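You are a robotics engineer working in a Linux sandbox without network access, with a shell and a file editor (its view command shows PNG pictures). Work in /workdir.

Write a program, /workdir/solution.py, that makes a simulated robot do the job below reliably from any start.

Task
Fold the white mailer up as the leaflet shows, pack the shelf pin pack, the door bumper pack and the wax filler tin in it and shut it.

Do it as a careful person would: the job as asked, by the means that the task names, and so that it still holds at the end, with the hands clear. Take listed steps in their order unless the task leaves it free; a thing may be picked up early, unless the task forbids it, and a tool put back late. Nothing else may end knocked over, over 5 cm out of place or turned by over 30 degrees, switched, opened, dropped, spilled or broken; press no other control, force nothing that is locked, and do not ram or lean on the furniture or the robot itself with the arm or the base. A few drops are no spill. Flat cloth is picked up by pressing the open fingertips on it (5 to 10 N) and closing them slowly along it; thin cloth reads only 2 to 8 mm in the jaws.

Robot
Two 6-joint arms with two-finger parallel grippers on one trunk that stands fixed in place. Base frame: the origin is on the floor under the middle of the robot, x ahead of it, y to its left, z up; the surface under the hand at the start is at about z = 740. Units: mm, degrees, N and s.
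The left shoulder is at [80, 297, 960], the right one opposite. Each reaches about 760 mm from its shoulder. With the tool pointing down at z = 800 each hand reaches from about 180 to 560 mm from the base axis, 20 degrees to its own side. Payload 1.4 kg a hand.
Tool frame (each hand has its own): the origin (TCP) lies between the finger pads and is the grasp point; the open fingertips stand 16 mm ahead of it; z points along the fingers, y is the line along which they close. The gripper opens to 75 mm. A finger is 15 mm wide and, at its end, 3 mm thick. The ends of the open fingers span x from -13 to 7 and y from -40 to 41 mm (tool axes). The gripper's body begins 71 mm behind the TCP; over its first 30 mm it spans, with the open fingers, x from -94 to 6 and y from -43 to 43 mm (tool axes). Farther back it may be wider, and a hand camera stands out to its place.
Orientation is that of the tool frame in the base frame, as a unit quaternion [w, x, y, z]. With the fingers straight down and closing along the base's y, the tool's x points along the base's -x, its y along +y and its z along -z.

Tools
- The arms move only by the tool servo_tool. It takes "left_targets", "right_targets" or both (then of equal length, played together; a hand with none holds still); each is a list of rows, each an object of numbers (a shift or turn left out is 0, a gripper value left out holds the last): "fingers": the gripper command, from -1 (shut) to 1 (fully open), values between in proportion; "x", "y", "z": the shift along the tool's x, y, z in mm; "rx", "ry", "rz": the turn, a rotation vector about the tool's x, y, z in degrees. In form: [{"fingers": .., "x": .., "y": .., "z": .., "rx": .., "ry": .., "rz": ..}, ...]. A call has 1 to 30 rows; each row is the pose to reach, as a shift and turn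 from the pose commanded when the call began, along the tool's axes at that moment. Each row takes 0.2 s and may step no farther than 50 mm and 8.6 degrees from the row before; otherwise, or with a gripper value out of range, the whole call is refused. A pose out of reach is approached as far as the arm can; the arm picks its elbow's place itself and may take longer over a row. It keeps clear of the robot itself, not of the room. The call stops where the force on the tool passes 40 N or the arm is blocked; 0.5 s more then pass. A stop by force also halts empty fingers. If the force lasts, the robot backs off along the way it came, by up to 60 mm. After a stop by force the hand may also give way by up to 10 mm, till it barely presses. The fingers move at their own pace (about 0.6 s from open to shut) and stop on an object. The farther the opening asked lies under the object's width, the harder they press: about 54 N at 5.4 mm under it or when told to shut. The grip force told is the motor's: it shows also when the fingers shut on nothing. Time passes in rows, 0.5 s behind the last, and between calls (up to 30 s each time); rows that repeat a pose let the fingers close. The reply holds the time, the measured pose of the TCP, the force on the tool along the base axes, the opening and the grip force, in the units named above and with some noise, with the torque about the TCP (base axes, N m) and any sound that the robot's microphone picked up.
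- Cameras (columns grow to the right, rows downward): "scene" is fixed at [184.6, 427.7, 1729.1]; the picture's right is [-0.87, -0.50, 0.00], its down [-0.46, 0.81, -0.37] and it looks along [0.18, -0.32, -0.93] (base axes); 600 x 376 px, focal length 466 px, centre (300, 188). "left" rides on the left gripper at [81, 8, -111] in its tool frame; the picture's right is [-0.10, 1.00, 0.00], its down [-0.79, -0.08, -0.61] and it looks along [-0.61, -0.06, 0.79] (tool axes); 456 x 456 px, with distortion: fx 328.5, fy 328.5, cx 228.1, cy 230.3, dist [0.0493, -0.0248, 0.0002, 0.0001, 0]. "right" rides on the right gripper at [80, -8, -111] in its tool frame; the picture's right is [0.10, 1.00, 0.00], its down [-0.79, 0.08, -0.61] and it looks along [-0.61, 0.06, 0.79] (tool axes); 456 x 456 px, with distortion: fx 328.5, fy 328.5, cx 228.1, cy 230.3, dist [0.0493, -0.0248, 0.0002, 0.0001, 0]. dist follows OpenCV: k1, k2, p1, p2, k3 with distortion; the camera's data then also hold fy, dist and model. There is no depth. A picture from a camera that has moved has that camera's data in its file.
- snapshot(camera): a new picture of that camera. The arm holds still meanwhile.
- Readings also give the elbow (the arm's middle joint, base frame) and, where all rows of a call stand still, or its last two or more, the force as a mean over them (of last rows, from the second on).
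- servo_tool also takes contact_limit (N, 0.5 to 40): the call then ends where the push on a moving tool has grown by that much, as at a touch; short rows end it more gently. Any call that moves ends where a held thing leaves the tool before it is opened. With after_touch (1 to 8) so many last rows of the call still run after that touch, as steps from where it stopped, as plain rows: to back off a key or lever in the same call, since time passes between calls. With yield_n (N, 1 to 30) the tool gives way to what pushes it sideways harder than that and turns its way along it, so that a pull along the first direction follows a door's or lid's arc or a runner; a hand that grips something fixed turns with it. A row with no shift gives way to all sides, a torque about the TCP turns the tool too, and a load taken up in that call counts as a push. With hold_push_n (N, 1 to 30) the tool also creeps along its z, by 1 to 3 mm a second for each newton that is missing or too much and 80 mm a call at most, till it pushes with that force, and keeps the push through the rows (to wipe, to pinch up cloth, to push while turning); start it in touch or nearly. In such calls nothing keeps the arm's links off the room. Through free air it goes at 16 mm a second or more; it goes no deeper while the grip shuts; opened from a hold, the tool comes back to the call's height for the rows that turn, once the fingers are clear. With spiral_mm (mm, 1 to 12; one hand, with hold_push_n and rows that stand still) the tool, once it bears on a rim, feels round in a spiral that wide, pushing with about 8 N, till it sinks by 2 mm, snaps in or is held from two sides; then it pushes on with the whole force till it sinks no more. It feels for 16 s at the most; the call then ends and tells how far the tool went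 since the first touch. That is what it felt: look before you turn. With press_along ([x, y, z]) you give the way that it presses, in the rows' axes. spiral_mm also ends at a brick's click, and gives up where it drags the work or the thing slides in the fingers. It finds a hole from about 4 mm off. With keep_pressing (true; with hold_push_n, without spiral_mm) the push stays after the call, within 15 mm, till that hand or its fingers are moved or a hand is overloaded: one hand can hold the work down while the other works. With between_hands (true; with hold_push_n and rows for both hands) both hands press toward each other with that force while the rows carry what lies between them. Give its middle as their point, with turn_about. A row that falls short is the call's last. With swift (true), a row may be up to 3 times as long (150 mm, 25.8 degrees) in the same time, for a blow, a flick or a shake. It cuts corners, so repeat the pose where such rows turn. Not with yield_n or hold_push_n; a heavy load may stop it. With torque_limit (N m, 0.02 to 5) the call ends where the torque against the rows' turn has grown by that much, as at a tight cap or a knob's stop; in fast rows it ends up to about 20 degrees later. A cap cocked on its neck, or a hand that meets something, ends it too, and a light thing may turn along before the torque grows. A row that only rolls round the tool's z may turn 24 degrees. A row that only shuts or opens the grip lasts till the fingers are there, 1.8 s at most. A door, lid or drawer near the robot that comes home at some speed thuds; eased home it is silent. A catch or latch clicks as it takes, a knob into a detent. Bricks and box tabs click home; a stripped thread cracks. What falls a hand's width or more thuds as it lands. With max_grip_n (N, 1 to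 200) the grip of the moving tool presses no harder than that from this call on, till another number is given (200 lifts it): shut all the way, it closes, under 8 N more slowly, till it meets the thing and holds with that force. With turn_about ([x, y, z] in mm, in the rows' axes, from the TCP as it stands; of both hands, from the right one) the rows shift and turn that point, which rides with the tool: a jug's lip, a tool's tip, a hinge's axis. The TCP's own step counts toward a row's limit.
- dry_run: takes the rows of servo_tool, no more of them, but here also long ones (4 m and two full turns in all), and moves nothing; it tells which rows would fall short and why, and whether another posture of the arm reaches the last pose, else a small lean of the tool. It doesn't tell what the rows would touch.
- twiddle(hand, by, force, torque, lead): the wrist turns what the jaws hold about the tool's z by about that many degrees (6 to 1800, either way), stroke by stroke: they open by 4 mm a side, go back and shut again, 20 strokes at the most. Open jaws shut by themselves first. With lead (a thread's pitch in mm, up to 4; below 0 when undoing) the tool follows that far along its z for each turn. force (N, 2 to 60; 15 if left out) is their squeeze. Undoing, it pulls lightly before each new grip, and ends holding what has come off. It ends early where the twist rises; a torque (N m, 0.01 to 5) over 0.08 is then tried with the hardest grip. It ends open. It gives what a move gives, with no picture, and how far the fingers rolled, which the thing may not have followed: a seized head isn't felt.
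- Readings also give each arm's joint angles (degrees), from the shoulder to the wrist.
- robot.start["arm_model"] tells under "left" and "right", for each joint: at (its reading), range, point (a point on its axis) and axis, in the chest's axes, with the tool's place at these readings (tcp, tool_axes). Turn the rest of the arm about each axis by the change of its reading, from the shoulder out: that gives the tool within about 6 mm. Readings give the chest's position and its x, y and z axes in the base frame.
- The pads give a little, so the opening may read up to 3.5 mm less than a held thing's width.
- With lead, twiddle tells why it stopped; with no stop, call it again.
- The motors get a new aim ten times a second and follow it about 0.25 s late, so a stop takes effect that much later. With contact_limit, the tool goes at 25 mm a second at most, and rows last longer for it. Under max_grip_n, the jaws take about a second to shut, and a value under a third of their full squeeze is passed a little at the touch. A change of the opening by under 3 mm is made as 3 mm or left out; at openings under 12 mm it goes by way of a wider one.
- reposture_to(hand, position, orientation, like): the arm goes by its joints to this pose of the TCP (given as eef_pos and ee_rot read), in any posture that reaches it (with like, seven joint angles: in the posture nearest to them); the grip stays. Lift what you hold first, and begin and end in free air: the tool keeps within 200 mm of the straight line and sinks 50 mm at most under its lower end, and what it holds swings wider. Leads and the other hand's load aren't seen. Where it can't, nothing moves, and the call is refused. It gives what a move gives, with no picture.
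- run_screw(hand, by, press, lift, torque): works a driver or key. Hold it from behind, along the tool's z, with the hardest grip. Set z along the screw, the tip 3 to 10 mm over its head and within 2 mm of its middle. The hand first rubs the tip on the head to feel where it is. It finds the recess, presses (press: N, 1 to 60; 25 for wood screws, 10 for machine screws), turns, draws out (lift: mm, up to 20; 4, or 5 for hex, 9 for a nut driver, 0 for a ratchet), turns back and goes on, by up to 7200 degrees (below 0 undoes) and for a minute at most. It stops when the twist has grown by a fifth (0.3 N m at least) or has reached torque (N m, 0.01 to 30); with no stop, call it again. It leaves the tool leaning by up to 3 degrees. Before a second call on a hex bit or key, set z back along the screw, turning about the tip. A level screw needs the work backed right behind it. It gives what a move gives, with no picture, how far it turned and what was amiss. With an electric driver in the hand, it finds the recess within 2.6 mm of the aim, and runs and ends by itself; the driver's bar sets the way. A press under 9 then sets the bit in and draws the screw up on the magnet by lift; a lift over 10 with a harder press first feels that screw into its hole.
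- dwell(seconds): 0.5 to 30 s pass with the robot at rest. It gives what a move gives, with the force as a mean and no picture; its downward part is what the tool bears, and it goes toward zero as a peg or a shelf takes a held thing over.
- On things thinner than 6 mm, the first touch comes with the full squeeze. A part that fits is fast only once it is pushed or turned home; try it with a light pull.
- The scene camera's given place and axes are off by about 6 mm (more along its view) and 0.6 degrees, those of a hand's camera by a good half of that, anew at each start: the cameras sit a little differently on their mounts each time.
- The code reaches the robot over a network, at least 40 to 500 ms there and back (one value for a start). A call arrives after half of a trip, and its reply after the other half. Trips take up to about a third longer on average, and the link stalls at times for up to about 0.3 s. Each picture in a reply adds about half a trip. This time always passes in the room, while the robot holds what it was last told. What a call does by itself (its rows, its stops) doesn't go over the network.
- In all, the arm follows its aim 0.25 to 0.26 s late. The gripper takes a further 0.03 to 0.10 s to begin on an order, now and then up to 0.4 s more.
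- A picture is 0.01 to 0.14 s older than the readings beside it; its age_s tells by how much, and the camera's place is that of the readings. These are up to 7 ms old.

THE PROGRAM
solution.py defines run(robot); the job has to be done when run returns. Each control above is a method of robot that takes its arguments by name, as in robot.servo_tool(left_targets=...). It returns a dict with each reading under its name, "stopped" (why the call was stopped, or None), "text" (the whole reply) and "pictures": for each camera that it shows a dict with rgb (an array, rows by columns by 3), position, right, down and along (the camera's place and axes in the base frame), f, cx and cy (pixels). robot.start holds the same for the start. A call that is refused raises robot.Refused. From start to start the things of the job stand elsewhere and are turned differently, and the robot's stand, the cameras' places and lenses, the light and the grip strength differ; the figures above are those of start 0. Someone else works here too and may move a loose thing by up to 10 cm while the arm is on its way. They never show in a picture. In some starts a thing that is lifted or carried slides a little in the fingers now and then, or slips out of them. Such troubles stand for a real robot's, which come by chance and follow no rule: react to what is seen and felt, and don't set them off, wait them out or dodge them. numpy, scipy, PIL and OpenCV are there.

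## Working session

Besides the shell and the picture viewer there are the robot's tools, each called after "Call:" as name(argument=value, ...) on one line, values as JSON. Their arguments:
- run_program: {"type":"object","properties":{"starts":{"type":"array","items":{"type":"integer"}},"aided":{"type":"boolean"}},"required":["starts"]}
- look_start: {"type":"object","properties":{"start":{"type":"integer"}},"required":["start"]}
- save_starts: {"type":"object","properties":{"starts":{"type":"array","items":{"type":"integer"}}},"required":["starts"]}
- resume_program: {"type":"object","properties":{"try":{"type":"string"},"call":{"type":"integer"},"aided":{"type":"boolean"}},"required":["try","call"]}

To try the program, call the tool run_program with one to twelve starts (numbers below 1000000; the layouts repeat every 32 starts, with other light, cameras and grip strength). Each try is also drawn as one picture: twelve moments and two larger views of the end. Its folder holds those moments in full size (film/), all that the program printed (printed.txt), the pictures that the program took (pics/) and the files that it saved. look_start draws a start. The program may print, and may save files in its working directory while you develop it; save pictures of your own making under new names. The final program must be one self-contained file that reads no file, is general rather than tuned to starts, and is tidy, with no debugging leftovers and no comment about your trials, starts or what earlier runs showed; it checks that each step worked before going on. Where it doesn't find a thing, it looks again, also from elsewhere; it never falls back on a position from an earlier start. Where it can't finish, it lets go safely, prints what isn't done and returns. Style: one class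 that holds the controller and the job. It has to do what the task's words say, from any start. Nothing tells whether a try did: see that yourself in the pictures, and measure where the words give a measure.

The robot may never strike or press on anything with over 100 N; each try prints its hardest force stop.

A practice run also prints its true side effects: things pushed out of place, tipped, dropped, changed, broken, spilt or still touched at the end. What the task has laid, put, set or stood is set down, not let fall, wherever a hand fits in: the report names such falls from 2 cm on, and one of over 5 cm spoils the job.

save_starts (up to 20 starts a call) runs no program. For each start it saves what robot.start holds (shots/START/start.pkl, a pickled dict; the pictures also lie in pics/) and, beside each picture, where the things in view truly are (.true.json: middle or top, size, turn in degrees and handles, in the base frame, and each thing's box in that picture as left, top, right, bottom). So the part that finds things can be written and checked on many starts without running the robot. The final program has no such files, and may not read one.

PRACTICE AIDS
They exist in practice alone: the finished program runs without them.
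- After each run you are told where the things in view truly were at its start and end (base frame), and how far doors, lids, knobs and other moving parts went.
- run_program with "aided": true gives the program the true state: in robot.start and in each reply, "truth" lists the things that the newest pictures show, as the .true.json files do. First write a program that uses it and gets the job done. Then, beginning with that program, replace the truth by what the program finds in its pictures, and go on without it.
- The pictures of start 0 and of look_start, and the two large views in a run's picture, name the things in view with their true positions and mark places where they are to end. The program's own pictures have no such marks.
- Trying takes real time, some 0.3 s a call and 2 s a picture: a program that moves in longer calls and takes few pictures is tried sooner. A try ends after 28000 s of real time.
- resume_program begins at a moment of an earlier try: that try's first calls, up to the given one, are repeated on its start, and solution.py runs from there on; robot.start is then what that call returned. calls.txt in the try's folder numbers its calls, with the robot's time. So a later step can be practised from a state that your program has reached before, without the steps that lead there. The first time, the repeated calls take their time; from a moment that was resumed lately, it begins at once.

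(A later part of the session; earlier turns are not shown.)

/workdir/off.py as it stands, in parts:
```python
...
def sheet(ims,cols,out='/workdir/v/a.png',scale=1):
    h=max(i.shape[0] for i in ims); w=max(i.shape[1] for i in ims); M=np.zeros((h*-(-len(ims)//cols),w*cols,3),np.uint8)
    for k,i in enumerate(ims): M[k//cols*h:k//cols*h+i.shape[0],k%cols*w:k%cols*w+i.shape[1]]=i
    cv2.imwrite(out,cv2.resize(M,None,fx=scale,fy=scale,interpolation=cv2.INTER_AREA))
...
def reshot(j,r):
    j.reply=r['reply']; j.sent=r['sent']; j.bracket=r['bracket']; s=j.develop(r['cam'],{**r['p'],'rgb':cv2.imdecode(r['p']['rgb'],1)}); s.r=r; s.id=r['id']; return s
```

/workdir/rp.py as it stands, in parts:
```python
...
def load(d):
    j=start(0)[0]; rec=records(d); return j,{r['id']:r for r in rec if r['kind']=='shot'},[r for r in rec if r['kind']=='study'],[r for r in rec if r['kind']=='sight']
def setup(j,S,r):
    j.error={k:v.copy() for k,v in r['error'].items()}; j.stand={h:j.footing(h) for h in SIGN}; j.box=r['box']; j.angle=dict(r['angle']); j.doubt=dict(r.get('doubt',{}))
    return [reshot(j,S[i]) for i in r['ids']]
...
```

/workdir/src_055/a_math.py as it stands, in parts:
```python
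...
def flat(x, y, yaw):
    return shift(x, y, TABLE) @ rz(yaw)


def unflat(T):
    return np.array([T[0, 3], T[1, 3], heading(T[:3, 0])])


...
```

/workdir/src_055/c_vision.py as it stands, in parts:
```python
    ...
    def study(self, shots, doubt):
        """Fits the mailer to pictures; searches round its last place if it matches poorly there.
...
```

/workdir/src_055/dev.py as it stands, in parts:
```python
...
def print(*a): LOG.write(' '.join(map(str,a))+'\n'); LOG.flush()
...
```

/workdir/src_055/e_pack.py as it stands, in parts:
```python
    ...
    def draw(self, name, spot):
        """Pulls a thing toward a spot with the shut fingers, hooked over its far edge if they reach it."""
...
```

```bash
cd /workdir; cat > t50.py <<'E'
from rp import *
j,S,T,_=load('055_start158')
print(list(S))
ims=[]
r=T[0]; shots=setup(j,S,r); print(unflat(j.box), r['B'])
print(j.study(shots,5), unflat(j.box))
ims.append(draw(j,shots[0],2,'found'))
j.box=flat(*r['B'][:3]); 
for s in shots: s.wobble[:]=0
print(j.study(shots,5),unflat(j.box))
ims.append(draw(j,shots[0],2,'true'))
f=reshot(j,S[(0,'scene')]); ims.append(draw(j,f,2,'first'))
ims=[i[250:700,250:850] for i in ims]
sheet(ims,3)
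E
python3 t50.py; sed -n 1,200p src/b_motion.py
```

```text
[(0, 'scene'), (2, 'scene'), (4, 'left'), (6, 'left'), (8, 'left'), (10, 'left'), (12, 'left'), (14, 'left'), (18, 'right'), (20, 'right'), (22, 'right'), (24, 'right'), (26, 'right'), (28, 'right'), (30, 'right'), (33, 'scene'), (34, 'scene'), (35, 'scene'), (36, 'left'), (37, 'right'), (39, 'scene'), (41, 'scene'), (43, 'left'), (45, 'left'), (49, 'right'), (51, 'right'), (53, 'right'), (56, 'scene'), (57, 'scene'), (58, 'scene'), (59, 'left'), (60, 'right'), (62, 'scene'), (64, 'scene'), (65, 'scene'), (66, 'left'), (67, 'right')]
[ 344.   68. -104.] (321.0, 85.0, -103.0, 0)
0.6714285714285714 [ 347.    64.6 -103. ]
0.4290196078431373 [ 358.4  -29.6 -142. ]
class Job:
    def __init__(self, robot):
        self.robot = robot
        self.reply = robot.start
        self.bracket = {h: inv(self.read(h)) @ self.given(robot.start['pictures'][h]) for h in SIGN}
        self.error = {'scene': np.zeros(6), L: np.zeros(18), R: np.zeros(18)}   # of camera, joints and shoulder
        self.stand = {h: self.footing(h) for h in SIGN}
        self.sent = {h: self.read(h) for h in SIGN}       # the pose that the robot was last told
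        self.q = {h: self.joints(h) for h in SIGN}        # the joint angles last aimed at
        self.way = {h: np.zeros(6) for h in SIGN}         # the way that each joint last went
        self.trim = {h: np.zeros(6) for h in SIGN}
        self.force = {h: np.zeros(3) for h in SIGN}       # what each hand is to press with ...
        self.contact = {h: TIP for h in SIGN}             # ... at this point of the tool
        self.gap = {h: 75.0 for h in SIGN}
        self.told = dict.fromkeys(SIGN)                   # the opening that the robot was last told
        self.heard = ''
        self.bench = (385, 170, -90)                      # where both hands reach the mailer best
        self.box = flat(*self.bench)
        self.angle = dict.fromkeys(PANELS, 0.0)
        self.doubt = {}                                   # how far off the angle of each bent flap may be
        self.things = {}                                  # name: (x, y, yaw) of what is still to be packed
        self.load = None                                  # the thing in the right hand and the pose that took it
        self.near = self.far = self.left = self.right = 0     # how far the table is known to be free

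    # ---------------------------------------------------------------- arms

    def read(self, hand):
        w, x, y, z = self.reply[hand + '_ee_rot']
        return pose(Rotation.from_quat([x, y, z, w]).as_matrix(), self.reply[hand + '_eef_pos'])

    def joints(self, hand, read=None):
        """The joint angles behind the play in the gears, for a pose as the motors tell it."""
        q = inverse(hand, self.read(hand) if read is None else read)[0]
        return q - BACKLASH * np.clip(2 * (inverse(hand, self.sent[hand])[0] - q) / STICTION, -1, 1)

    def footing(self, hand):
        """Where the arm truly stands. Its errors are counted about the tool's home, as they cancel there."""
        told, bent = (forward(hand, HOME + offset)[:3, 3] for offset in (0, self.error[hand][6:12]))
        return shift(*told) @ awry(self.error[hand][12:]) @ ry(-0.65) @ shift(*-bent)

    def limbs(self, hand, q):
        """True frames of the joints and of the tool."""
        return self.stand[hand] @ links(hand, HOME + GEARING * (q - HOME) + self.error[hand][6:12])

    def place(self, hand, q):
        return self.limbs(hand, q)[-1]

    def reach(self, hand, T):
        """Joint angles that truly give a tool pose, and how much room is left to any limit of the arm."""
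        q, room = inverse(hand, inv(self.stand[hand]) @ T)
        q = HOME + (q - HOME - self.error[hand][6:12]) / GEARING
        return q, min(room, (q - LIMITS[:, 0]).min(), (LIMITS[:, 1] - q).min())

    def actual(self, hand):
        return self.place(hand, self.joints(hand))

    def aim(self, hand):
        return self.place(hand, self.q[hand])

    def opening(self, hand):
        return self.reply[hand + '_finger_gap']

    def solve(self, hand, T):
        """Joint angles for a tool pose. At the edge of the reach the tool leans a little about its fingertips."""
        tip = apply(T, TIP)
        pivot = shift(*tip) @ rz(heading(tip[:2] - (60, 300 * SIGN[hand])))
        for lean in sorted(range(-14, 15), key=abs):
            q, room = self.reach(hand, pivot @ ry(lean) @ inv(pivot) @ T)
            if room >= 1:
                return q
        raise Trouble(f'the {hand} hand cannot reach {tip.round()}')

    def choose(self, hand, options, poses, room=6, over=0):
        """The first option whose poses the hand reaches with room to spare and with its body
        that much over the table, else the roomiest."""
        return max(options, key=lambda option: min(
            room, *(min(self.reach(hand, T)[1], headroom(T) - over) for T in poses(*option))))

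    def play(self, paths, gaps=None, forces=None, **options):
        """Runs paths of joint angles. The aims lead the soft joints by their friction
        and by what it takes to press with the wanted force."""
        aims, fingers = {}, {}
        for hand, path in paths.items():
            before = self.force[hand]
            after = np.array((forces or {}).get(hand, before), float)
            aims[hand] = [inverse(hand, self.sent[hand])[0]]
            for i, q in enumerate(path):
                last = self.force[hand]
                self.force[hand] = before + (after - before) * min(1, (i + 1) / np.clip(len(path) - 1, 1, 3))
                self.way[hand] = np.clip(self.way[hand] + (q - self.q[hand]) / 0.2, -1, 1)
                self.q[hand] = q
                J = jacobian(hand, q, self.contact[hand])
                give = np.degrees(np.r_[self.force[hand] @ J[:, :3], min(last, self.force[hand], key=norm) @ J[:, 3:]] / STIFFNESS)
                aim = q + STICTION * self.way[hand] + self.trim[hand] + give
                for _ in range(20 if norm(give) else 0):  # the robot takes no aim in its bench or far from the tool
                    far = norm((forward(hand, aim) - forward(hand, q))[:3, 3]) > 128
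                    if not far and clearance({hand: aim}) > 4:
                        break
                    aim -= give / 20 * np.repeat([far, 1], 3)
                aims[hand].append(np.clip(aim, LIMITS[:, 0] + 1, LIMITS[:, 1] - 1))
            wanted = (gaps or {}).get(hand)
            fingers[hand] = np.broadcast_to(self.gap[hand] if wanted is None else wanted, len(path))
            self.gap[hand] = fingers[hand][-1]
        self.stream([{h: (forward(h, aims[h][i + 1]), fingers[h][i]) for h in paths}
                     for i in range(len(path))], options)

    def stream(self, rows, options):
        """Sends rows of {hand: (pose, opening)} in as many calls as it takes. A stop makes both
        hands forget their aims; after a harmless one they take them up again."""
        idle = {h: (self.sent[h], self.gap[h]) for h in SIGN if h not in rows[0]}
        for _ in range(40):
            fine, before = [], self.sent
            for row in rows:
                steps = [inv(before[h]) @ T for h, (T, _) in row.items()]
                n = int(max(max(norm(D[:3, 3]) / 45, norm(turn_of(D)) / 8.2) for D in steps)) + 1
                fine += [{h: (blend(before[h], T, (i + 1) / n), gap) for h, (T, gap) in row.items()} for i in range(n)]
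                before = {h: T for h, (T, _) in row.items()}
            targets = {}
            for row in fine[:30]:
                for hand, (T, gap) in row.items():
                    D = inv(self.sent[hand]) @ T
                    values = dict(zip(('x', 'y', 'z', 'rx', 'ry', 'rz'), map(float, [*D[:3, 3], *turn_of(D)])))
                    if hand not in idle and (gap != self.told[hand] or 'max_grip_n' in options):
                        values['fingers'], self.told[hand] = float(np.clip(gap / 37.5 - 1, -1, 1)), gap
                    targets.setdefault(hand + '_targets', []).append(values)
            self.reply = self.robot.servo_tool(**targets, **options)
            self.heard += self.reply.get('heard', '')
            stopped = self.reply['stopped']
            short = [key for key in self.reply if 'out of reach' in key]
            done = min(30, len(fine))
            self.sent.update({hand: T for hand, (T, _) in fine[done - 1].items()})
            lost = [hand for hand in SIGN if stopped or any(hand in key for key in short)]
            self.sent.update({hand: self.read(hand) for hand in lost})
            self.told.update(dict.fromkeys(lost))
            if short or (stopped and 'left the tool' not in stopped):
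                for hand in lost:
                    self.q[hand], self.force[hand] = self.joints(hand), np.zeros(3)
                raise Trouble(stopped or f'{short[0]}: {self.reply[short[0]]}')
            rows = fine[done:]
            if stopped:
                found = re.search(r'row (\d+)', stopped)
                rows = [{**idle, **row} for row in fine[min(int(found[1]) if found else done, len(fine) - 1):]]
                options = {key: value for key, value in options.items() if key != 'max_grip_n'}
            if not rows:
                return
        raise Trouble('a move does not come to its end')

    def move_both(self, goals, gaps=None, forces=None, step=30, swing=6, by_joints=False, wait=0, **options):
        """Leads each hand through its list of poses; an opening may be given for each pose."""
        gaps = gaps or {}
        paths, fingers = {h: [] for h in goals}, {h: [] for h in goals}
        at, opening = {h: self.aim(h) for h in goals}, dict(self.gap)
        for k in range(len(next(iter(goals.values())))):
            def between(h, t):
                if by_joints:
                    return self.place(h, (1 - t) * self.reach(h, at[h])[0] + t * self.solve(h, goals[h][k]))
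                return blend(at[h], goals[h][k], t)

            parts = [inv(between(h, i / 4)) @ between(h, (i + 1) / 4) for h in goals for i in range(4)]
            n = int(4 * max(max(norm(D[:3, 3]) / step, norm(turn_of(D)) / swing) for D in parts) - 1e-3) + 1
            for h in goals:
                paths[h] += [self.solve(h, between(h, (i + 1) / n)) for i in range(n)]
                if np.ndim(gaps.get(h)):
                    fingers[h] += list(np.linspace(opening[h], gaps[h][k], n + 1)[1:])
                    opening[h] = gaps[h][k]
                else:
                    fingers[h] += [self.gap[h] if gaps.get(h) is None else gaps[h]] * n
                at[h] = goals[h][k]
        self.play({h: p + p[-1:] * wait for h, p in paths.items()},
                  {h: f + f[-1:] * wait for h, f in fingers.items()}, forces, **options)

    def move(self, hand, poses, gap=None, force=None, **options):
        self.move_both({hand: poses if isinstance(poses, list) else [poses]}, {hand: gap},
                       None if force is None else {hand: force}, **options)

    def press(self, hand, down, rows=4):
        self.play({hand: [self.q[hand]] * rows}, forces={hand: (0, 0, -down)})

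    def fingers(self, hand, gap, rows=2, **options):
        self.play({hand: [self.q[hand]] * rows}, {hand: gap}, **options)

    def dwell(self, seconds):
        """A crease that is held for a while keeps more of its bend."""
        self.reply = self.robot.dwell(seconds=seconds)
        self.heard += self.reply.get('heard', '')

    def grip(self, hand, newtons):
        """Shuts the fingers where they are and tells the opening."""
        self.fingers(hand, 0, rows=4, max_grip_n=newtons)
        return self.opening(hand)

    def settle(self, hand):
        """Works off what is left of the hand's error in free air."""
        for _ in range(2):
            if norm(apply(self.actual(hand), TIP) - apply(self.aim(hand), TIP)) < 1.2:
                return
            error = self.q[hand] - self.joints(hand)
            slack = inverse(hand, self.sent[hand])[0] - self.joints(hand)
            self.way[hand] = np.where(abs(error) > 0.08, np.sign(error), np.clip(slack / STICTION, -1, 1))
            self.trim[hand] += np.where(error * slack > 0, np.clip(slack - STICTION * self.way[hand], -1, 1)
```

View /workdir/v/a.png

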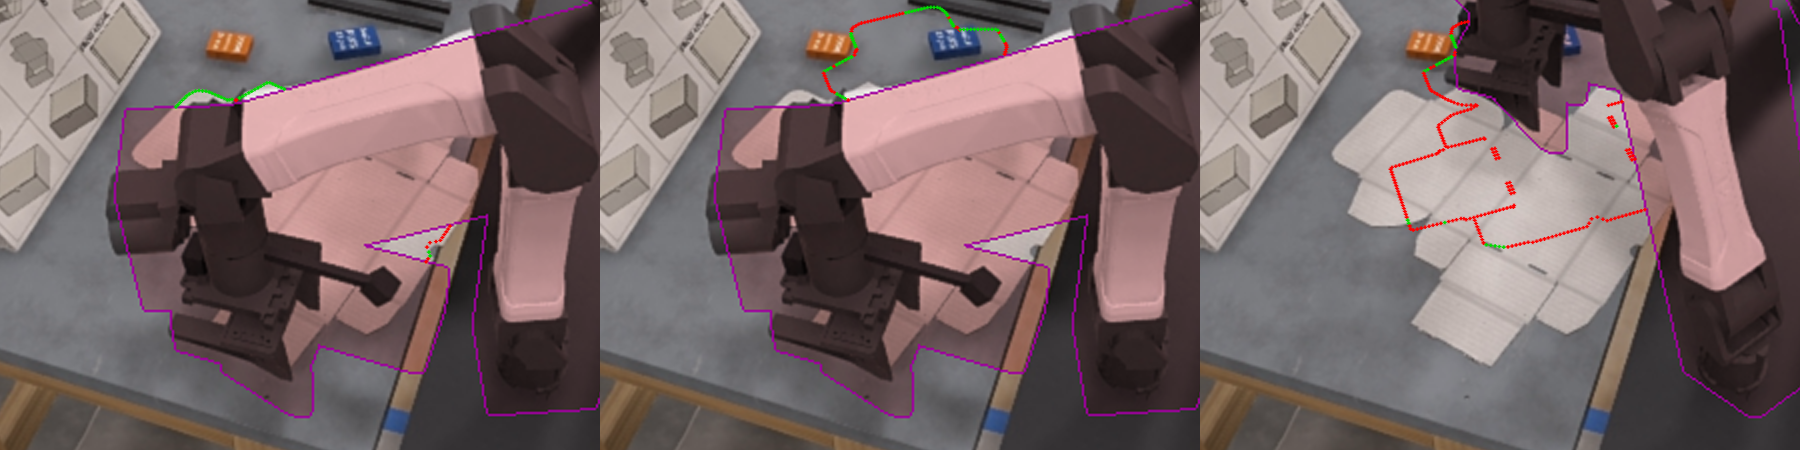

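```bash
cd /workdir; sed -n 200,400p src/b_motion.py; cat src/a_sight.py
```

```text
            self.trim[hand] += np.where(error * slack > 0, np.clip(slack - STICTION * self.way[hand], -1, 1)
                                        * (abs(slack) > STICTION), 0)
            self.play({hand: [self.q[hand]]})

    def relax(self, hand):
        """Aims the hand at where it is, so that it no longer strains at what it touches."""
        self.q[hand], self.way[hand], self.trim[hand] = self.joints(hand), np.zeros(6), np.zeros(6)
        self.play({hand: [self.q[hand]] * 2}, forces={hand: (0, 0, 0)})

    def close_in(self, goals, most):
        """Moves the aims on by what the loaded fingertips fall short of their goals."""
        for _ in range(2):
            lag = {h: apply(T, TIP) - apply(self.actual(h), TIP) for h, T in goals.items()}
            self.move_both({h: [shift(*np.clip(lag[h], -np.array(most), most)) @ self.aim(h)] for h in goals}, step=8, wait=1)

    def raised(self, T, height):
        return shift(z=max(0, TABLE + height - apply(T, TIP)[2])) @ T

    def travel(self, goals, gaps=None, height=100, **options):
        """Takes hands up to a height, across and down to their goals; round by their own
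        sides where the direct way is too narrow."""
        for hand in goals:
            self.trim[hand], self.contact[hand] = np.zeros(6), TIP
        if any(norm(self.force[h]) or apply(self.aim(h), TIP)[2] < TABLE + height - 5 for h in goals):
            self.move_both({h: [self.raised(self.aim(h), height)] for h in goals}, forces={h: (0, 0, 0) for h in goals})
        stops = {h: [self.raised(T, height), T] for h, T in goals.items()}
        over = {h: self.solve(h, stops[h][0]) for h in goals}
        room = [clearance({**self.q, **{h: (1 - t) * self.q[h] + t * over[h] for h in goals}}) for t in np.linspace(0, 1, 15)]
        if min(room) < min(room[0], room[-1], 8) - 3:
            stops = {h: [self.aside(h)] + stops[h] for h in goals}
        self.move_both(stops, gaps, step=42, swing=8, by_joints=True, **options)

    def aside(self, hand):
        return shift(270, 400 * SIGN[hand], TABLE + 200) @ tool(180)

    def park(self, *hands, height=100):
        self.travel({h: self.aside(h) for h in hands}, height=height)

    # ---------------------------------------------------------------- the mailer's geometry

    def hinge(self, name, angle=None, box=None):
        """Frame of a panel's crease."""
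        parent, frame, _ = PANELS[name]
        if parent is None:
            return (self.box if box is None else box) @ frame
        return self.panel(parent, angle, box) @ frame

    def panel(self, name, angle=None, box=None):
        return self.hinge(name, angle, box) @ ry(-(angle or self.angle)[name])

    def touches(self, hand, postures, margin):
        """Whether an arm comes that near to a raised flap in any of these postures."""
        balls = [spheres(hand, self.limbs(hand, q)) for q in postures]
        middles, radii = np.vstack([p for p, _ in balls]), np.hstack([r + margin for _, r in balls])
        for name, (_, _, outline) in PANELS.items():
            frame = self.panel(name)
            p = apply(inv(frame), middles)
            beyond = np.maximum(0, np.maximum(np.min(outline, 0) - p[:, :2], p[:, :2] - np.max(outline, 0)))
            if frame[2, 2] < 0.99 and (np.hypot(norm(beyond), p[:, 2]) < radii).any():
                return True
        return False

    def across(self, H, x, z, tilt, along=0, lean=0, aside=0):
        """Tool pose that closes across the crease H. The point `aside` from the middle of the
        fingertips toward the crease's parent lies at (x, z), and `along` farther from the robot
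        than the crease's origin. The body tilts over the parent and leans toward the robot."""
        away = np.sign(H[0, 1] - H[1, 1] / 3)
        return H @ shift(x, along * away, z) @ ry(-tilt) @ shift(aside) @ tool(-90 * away, lean, -90 * away)

NAMES = list(PANELS)
WOBBLE = np.array([0.7, 0.7, 0.7, 0.12, 0.12, 0.12])       # how far a camera may be off in any one picture


def lineage(name):
    """A panel and all that it hangs on."""
    return [name] + lineage(PANELS[name][0]) if name else []


def unfolded(name):
    """A panel's frame in the flat blank."""
    return unfolded(PANELS[name][0]) @ PANELS[name][1] if name else np.eye(4)


def build_blank():
    """A map of the flat blank that holds each panel's number, and points along the panels' rims:
    the number, the place, the outward direction and whether the card is cut there."""
    chart, rims = np.full((900, 1000), -1, np.int32), []
    outlines = [(k, apply(unfolded(name), np.c_[o, np.zeros(len(o))])) for k, (name, (_, _, o)) in enumerate(PANELS.items())]
    slots = [(0, np.array([(x + a, y + b, 1.5) for a, b in ((-2.1, -12.2), (-2.1, 12.2), (2.1, 12.2), (2.1, -12.2))]))
             for x in (-85.9, 85.9) for y in (-32.2, 32.2)]
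    for i, (k, outline) in enumerate(outlines + slots):
        cv2.fillPoly(chart, [(outline[:, :2] * 2 + (500, 270)).round().astype(np.int32)], k if i < len(outlines) else -1)
        sense = np.sign(cv2.contourArea(outline[:, :2].astype(np.float32), True)) * (1 if i < len(outlines) else -1)
        for a, b in zip(outline, np.roll(outline, -1, 0)):
            n = int(norm(b - a) / 5)
            rims += [(k, a + (b - a) * (j + 0.5) / n, sense * np.cross(b - a, (0, 0, 1)) / norm(b - a)) for j in range(n)]
    owner, place, outward = map(np.array, zip(*rims))
    return chart, SimpleNamespace(owner=owner, place=place, outward=outward, cut=charted(chart, place + outward) < 0)


def charted(chart, p):
    column, row = np.clip(p[..., 0] * 2 + 500.5, 0, 999), np.clip(p[..., 1] * 2 + 270.5, 0, 899)
    return chart[row.astype(int), column.astype(int)]


CHART, RIMS = build_blank()
UNFOLD = np.array([inv(unfolded(name)) for name in NAMES])
CARRIES = {name: np.array([name in lineage(other) for other in NAMES]) for name in NAMES}


def unit(v):
    return v / np.maximum(norm(v), 1e-9)[..., None]


def dot(a, b):
    return (a * b).sum(-1)


def cuboid(xs, ys, zs):
    return list(product(xs, ys, zs))


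def arm_parts(F, gap):
    """Corners of convex parts that cover the arm with link frames F, the fingers and their body last."""
    fingers = [cuboid((-3, 8), (s * (gap / 2 - 1), s * (gap / 2 + 4)), [17])
               + cuboid((-45, 8), (s * (gap / 2 - 1), s * (gap / 2 + 30)), [-71]) for s in (1, -1)]
    parts = [(1, cuboid((-45, 45), (-45, 45), (-60, 300))), (2, cuboid((-40, 275), (-36, 36), (0, 92))),
             (3, cuboid((-40, 85), (-38, 38), (-108, 30))), (6, cuboid((-82, -6), (-38, 38), (-200, -100))),
             (6, cuboid((0, 106), (-30, 30), (-135, -92))), (6, cuboid((-94, 9), (-55, 55), (-101, -62)))]
    return [apply(F[k], corners) for k, corners in parts + [(6, finger) for finger in fingers]]


def pixels(shot, camera, points):
    """Where points lie in a picture, and how far before the camera."""
    p = apply(inv(camera), points)
    return p[..., :2] / np.maximum(p[..., 2:], 8) * shot.f + shot.centre, p[..., 2]


def pierce(frames, eye, points):
    """For each panel and point: how far before the point the line of sight meets that panel."""
    back = np.linalg.inv(frames)
    origin = back[:, None, :3, :3] @ eye + back[:, None, :3, 3] - (0, 0, 1.5)
    ray = (points - eye) @ back[:, :3, :3].transpose(0, 2, 1)
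    t = -origin[..., 2] / np.where(abs(ray[..., 2]) < 1e-6, 1e-6, ray[..., 2])
    met = (charted(CHART, origin + t[..., None] * ray) == np.arange(len(frames))[:, None]) & (t > 0)
    return np.where(met, (1 - t) * norm(points - eye), -np.inf)


def visible_edges(frames, shot, camera):
    """Points of the mailer at which a picture should step from bright to dark: their panels, their
    places, and the pixels that each moves toward the dark side per mm in space."""
    eye, n = camera[:3, 3], len(RIMS.owner)
    owner, cut, side = np.tile(RIMS.owner, 2), np.tile(RIMS.cut, 2), np.repeat([1.0, -1.0], n)
    turned = frames[owner, :3, :3]
    place = dot(turned, np.tile(RIMS.place, (2, 1))[:, None]) + frames[owner, :3, 3]
    outward, face = dot(turned, np.tile(RIMS.outward, (2, 1))[:, None]), turned[:, :, 2] * side[:, None]
    place += 1.5 * face * cut[:, None]
    uv, depth = pixels(shot, camera, place)
    across = unit(np.cross(place - eye, np.cross(face, outward)))
    band = cut & (dot(eye - place, outward) > 0) & (3 * abs(dot(across, face)) * shot.f > 1.5 * depth)
    across *= np.sign(dot(across, np.where(band[:, None], -face, outward)))[:, None]
    place += 1.5 * across * ~cut[:, None]
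    keep = (band | (dot(eye - place, face) > 0)) & (depth > 30) & (uv > 0).all(1) & (uv < shot.size).all(1)
    owner, place, across, band, depth, cut = (a[keep] for a in (owner, place, across, band, depth, cut))
    hits = pierce(frames, eye, place + across * np.where(cut, 0.8, 2)[:, None])
    hits[owner, np.arange(len(owner))] = -np.inf
    keep = hits.max(0) < np.where(band, 3, -1e6)
    slope = across * (shot.f / depth / norm(across @ camera[:3, :2]))[:, None]
    return owner[keep], place[keep], slope[keep]


def steps_near(shot, uv, way, reach):
    """The four best steps from bright to dark along a line through each point: how many pixels
    off they lie, and how clear they are, from 0 to 1."""
    run = np.arange(-reach - 2, reach + 3)
    spots = (uv[:, None] + way[:, None] * run[:, None]).astype(np.float32)
    aside = (way[:, None, ::-1] * (1.2, -1.2)).astype(np.float32)
    level = sum(cv2.remap(shot.light, spots + k * aside, None, cv2.INTER_LINEAR, borderMode=cv2.BORDER_REPLICATE)
                for k in (-1, 0, 1)) / 3
    fall = level[:, :-2] - level[:, 2:]
    before, here, after = fall[:, :-2], fall[:, 1:-1], fall[:, 2:]
    free = cv2.remap(shot.free, spots, None, cv2.INTER_NEAREST)[:, 2:-2]
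    clear = np.clip((here - 0.04) / 0.2, 0, 1) * (here >= before) * (here > after) * free
    off = run[2:-2] + np.clip(0.5 * (before - after) / np.minimum(before - 2 * here + after, -1e-6), -0.5, 0.5)
    best = np.argsort(-clear * (1 + here / 10 - abs(off) / reach / 2), 1)[:, :4]
    return np.take_along_axis(off, best, 1), np.take_along_axis(clear, best, 1), free[:, reach] > 0


def outline_of(name, yaw):
    """A thing's outline about its middle."""
    width, length, _ = SIZES[name]
    if name == TIN:
        return width / 2 * np.c_[cos(np.arange(0, 360, 15)), sin(np.arange(0, 360, 15))]
    return np.array([(-1, -1), (1, -1), (1, 1), (-1, 1)]) * (width / 2, length / 2) @ rz(-yaw)[:2, :2]


def room_at(place, outlines):
    """How far a place on the table lies from the nearest of some outlines."""
    return min(-cv2.pointPolygonTest(outline, (float(place[0]), float(place[1])), True) for outline in outlines)


class Trouble(Exception):
    """A step cannot be carried out or did not work."""
```

```bash
cd /workdir; cat src/a_math.py
```

```text
"""Folds a roll-end mailer from its flat blank, packs three things in it and shuts it.

Units are mm, degrees and N. The box frame stands on the table under the middle of the
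mailer's floor, with +y toward the lid; its +x side is called right. A hinge frame has x
along the unfolded flap, y along the crease and z toward the inside of the box.
"""
import re
from contextlib import suppress
from itertools import product
from types import SimpleNamespace

import cv2
import numpy as np
from scipy.spatial.transform import Rotation

L, R = 'left', 'right'
SIGN = {L: 1, R: -1}
TABLE = 740.0
TIP = np.array([2.5, 0.0, 16.0])                    # middle between the fingertips, tool frame
PALM = np.array([6.0, 0.0, -71.0])                  # front edge of the gripper's body
LIMITS = np.array([[-148, 173], [-88, 118], [2, 175], [-88, 88], [2, 178], [-118, 118]], float)
BACKLASH = np.array([0.14, 0.05, 0, 0.05, 0.08, 0.05])   # how far each joint trails its motor ...
STICTION = np.array([0.38, 0.9, 0.7, 0.5, 0.28, 0.42]) + BACKLASH      # ... and its aim
GEARING = np.array([0.993] * 5 + [1])                    # degrees that a joint turns for each that is read
HOME = np.array([20, 40, 70, 60, 90, 0.0])               # a posture in the middle of the work
STIFFNESS = np.array([80.0, 80, 80, 10, 10, 10])         # N m per radian
DOWN = np.diag([-1.0, 1, -1])
PINS, BUMPERS, TIN = 'shelf pin pack', 'door bumper pack', 'wax filler tin'
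SIZES = {PINS: (45, 70, 18), BUMPERS: (42, 60, 17), TIN: (48, 48, 18)}
HUES = {PINS: (133, 15), BUMPERS: (309, 19), TIN: (220, 22)}     # direction of log(red, blue over green), and leeway
BERTHS = {PINS: (-42, 0, -90, (28, 32), -9),        # place in the box, the hand's heading there, how far it may
          BUMPERS: (28, -19, 0, (18, 36), -3),      # lean that way, and its tilt away from the nearest wall
          TIN: (36, 29, -90, (40, 40), 3)}


def sin(a):
    return np.sin(np.radians(a))


def cos(a):
    return np.cos(np.radians(a))


def wrap(a):
    return (a + 180) % 360 - 180


def norm(v):
    return np.linalg.norm(v, axis=-1)


def heading(v):
    return np.degrees(np.arctan2(v[1], v[0]))


def pose(rot=np.eye(3), p=(0, 0, 0)):
    T = np.eye(4)
    T[:3, :3], T[:3, 3] = rot, p
    return T


def shift(x=0, y=0, z=0):
    return pose(p=(x, y, z))


def rx(a):
    return pose([[1, 0, 0], [0, cos(a), -sin(a)], [0, sin(a), cos(a)]])


def ry(a):
    return pose([[cos(a), 0, sin(a)], [0, 1, 0], [-sin(a), 0, cos(a)]])


def rz(a):
    return pose([[cos(a), -sin(a), 0], [sin(a), cos(a), 0], [0, 0, 1]])


def turn(v):
    return pose(Rotation.from_rotvec(np.radians(v)).as_matrix())


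def awry(error):
    """The pose for a shift and a turn, given as six numbers."""
    return shift(*error[:3]) @ turn(error[3:6])


def turn_of(T):
    return np.degrees(Rotation.from_matrix(T[:3, :3]).as_rotvec())


def inv(T):
    return pose(T[:3, :3].T, -T[:3, :3].T @ T[:3, 3])


def apply(T, p):
    return np.asarray(p, float) @ T[:3, :3].T + T[:3, 3]


def blend(A, B, t):
    """The tool pose a share t of the way from A to B, with the fingertips going straight."""
    T = A @ turn(t * turn_of(inv(A) @ B))
    return shift(*((1 - t) * apply(A, TIP) + t * apply(B, TIP) - apply(T, TIP))) @ T


def flat(x, y, yaw):
    return shift(x, y, TABLE) @ rz(yaw)


def unflat(T):
    return np.array([T[0, 3], T[1, 3], heading(T[:3, 0])])


def tool(camera, lean=0, toward=0):
    """Tool pose with the fingertips at the origin, pointing down, the camera at heading
    `camera`; its body then leans by `lean` to the heading `toward`."""
    return rz(toward) @ ry(lean) @ rz(camera - toward - 180) @ pose(DOWN) @ shift(*-TIP)


def links(hand, q):
    """Frames of the six joints and of the tool."""
    s = SIGN[hand]
    steps = [shift(60, 300 * s, 960) @ rz(-s * q[0]), shift(20) @ ry(q[1]),
             shift(z=264) @ ry(q[2] - 90), shift(245, 0, 60) @ ry(q[3] - 90),
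             shift(z=-74) @ rx(s * (q[4] - 90)), rz(s * q[5]) @ pose(DOWN), shift(44, 0, 166.3)]
    frames = [steps[0]]
    for step in steps[1:]:
        frames.append(frames[-1] @ step)
    return frames


def forward(hand, q):
    return links(hand, q)[-1]


def inverse(hand, T):
    """Joint angles for a tool pose, and how much room is left till the arm is stretched out."""
    s = SIGN[hand]
    w = apply(T, [-44, 0, -166.3]) - [60, 300 * s, 960]
    azimuth = heading(w)
    local = rz(-azimuth) @ T
    yaw = np.degrees(np.arcsin(np.clip(local[1, 2], -1, 1)))
    pitch = heading([-local[2, 2], -local[0, 2]])
    roll = heading((rx(-yaw) @ ry(-pitch) @ local @ pose(DOWN))[:3, 0])
    out, up = norm(w[:2]) - 20 + 74 * sin(pitch), w[2] + 74 * cos(pitch)
    upper, fore, span = 264, np.hypot(245, 60), np.hypot(out, up)
    inner = np.clip((upper ** 2 + span ** 2 - fore ** 2) / (2 * upper * span), -1, 1)
    bend = np.clip((span ** 2 - upper ** 2 - fore ** 2) / (2 * upper * fore), -1, 1)
    shoulder = heading([up, out]) - np.degrees(np.arccos(inner))
    elbow = np.degrees(np.arccos(bend)) + heading([245, 60])
    q = np.array([-s * azimuth, shoulder, elbow, pitch - shoulder - elbow + 180, 90 + s * yaw, s * roll])
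    return q, (upper + fore - span) / 2


def jacobian(hand, q, point):
    """Metres that a point of the tool moves per radian of each joint."""
    s, F = SIGN[hand], links(hand, q)
    axes = [-s * F[0][:3, 2], F[1][:3, 1], F[2][:3, 1], F[3][:3, 1], s * F[4][:3, 0], -s * F[5][:3, 2]]
    return np.cross(axes, apply(F[6], point) - [f[:3, 3] for f in F[:6]]).T / 1000


def spheres(hand, F):
    """Middles and radii of balls that roughly cover the hand, its camera and the forearm with link frames F."""
    middles = list(apply(F[6], [[0, 0, 0], [81, 8 * SIGN[hand], -111], [-44, 0, -60], [-44, 0, -120]]))
    middles += [F[4][:3, 3], F[3][:3, 3], (F[2][:3, 3] + F[3][:3, 3]) / 2]
    return np.array(middles), np.array([20, 30, 62, 55, 48, 45, 45])


def headroom(T):
    """How high the gripper's body and its camera stay over the table."""
    corners = [(x, y, -71) for x in (-94, 6) for y in (-43, 43)] + [(102, y, z) for y in (-29, 29) for z in (-99, -129)]
    return apply(T, corners)[:, 2].min() - TABLE


def clearance(q):
    """Least gap between the two arms, and between either and the robot's own bench or shoulders."""
    balls = [spheres(hand, links(hand, angles)) for hand, angles in q.items()]
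    gaps = [(np.hypot(np.maximum(p[:, 0] - 165, 0), np.maximum(p[:, 2] - 845, 0)) - r).min() for p, r in balls]
    gaps += [(np.hypot(p[:4, 0] - 60, abs(p[:4, 1]) - 300) - r[:4] - 55).min() for p, r in balls]
    if len(balls) == 2:
        (a, ra), (b, rb) = balls
        gaps.append((norm(a[:, None] - b) - ra[:, None] - rb).min())
    return min(gaps)


def build_panels():
    """name: (parent, hinge frame in the parent's frame, outline in its own frame)."""
    def mirrored(half):
        return half + [(x, -y) for x, y in half[::-1]]

    def sided(points, s):
        return [(x, s * y) for x, y in points][::s]

    ear = [(0, 2.6), (55.9, 3.4), (55.9, 46.7), (31.5, 60.2), (0, 62.4)]
    wing = [(0, 1.6), (18.7, 7.6), (28.7, 15.6), (38.7, 27.1), (55.5, 52.8), (55.5, 92.8), (0, 112.6)]
    panels = {
        'floor': (None, shift(z=1.5), mirrored([(-93.2, -61.5), (93.2, -61.5)])),
        'front': ('floor', shift(y=-61.5) @ rz(-90),
                  mirrored([(0, -90), (64.3, -90), (64.3, -11.2), (56.4, -7.9), (53.1, -0.1)])),
        'back': ('floor', shift(y=61.5) @ rz(90), mirrored([(0, -90), (64.9, -90)])),
        'lid': ('back', shift(64.9), mirrored([(0, -81.3), (119.9, -81.3)])),
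        'tuck': ('lid', shift(119.9), mirrored([(0, -77), (36.7, -76.2), (51, -70.3), (56.9, -56)]))}
    for side, s in ((R, 1), (L, -1)):
        panels[side + ' outer'] = ('floor', shift(93.2 * s) @ rz(90 - 90 * s), mirrored([(0, -62.7), (65, -62.7)]))
        panels[side + ' top'] = (side + ' outer', shift(65), mirrored([(0, -58.7), (6.8, -58.7)]))
        panels[side + ' inner'] = (side + ' top', shift(6.8), mirrored([(0, -58.6), (61.5, -55.7)]))
        panels[side + ' front ear'] = ('front', shift(y=90 * s) @ rz(90 * s), sided(ear, -s))
        panels[side + ' back ear'] = ('back', shift(y=-90 * s) @ rz(-90 * s), sided(ear, s))
        panels[side + ' wing'] = ('lid', shift(y=-81.3 * s) @ rz(-90 * s), sided(wing, s))
    return panels


PANELS = build_panels()
```

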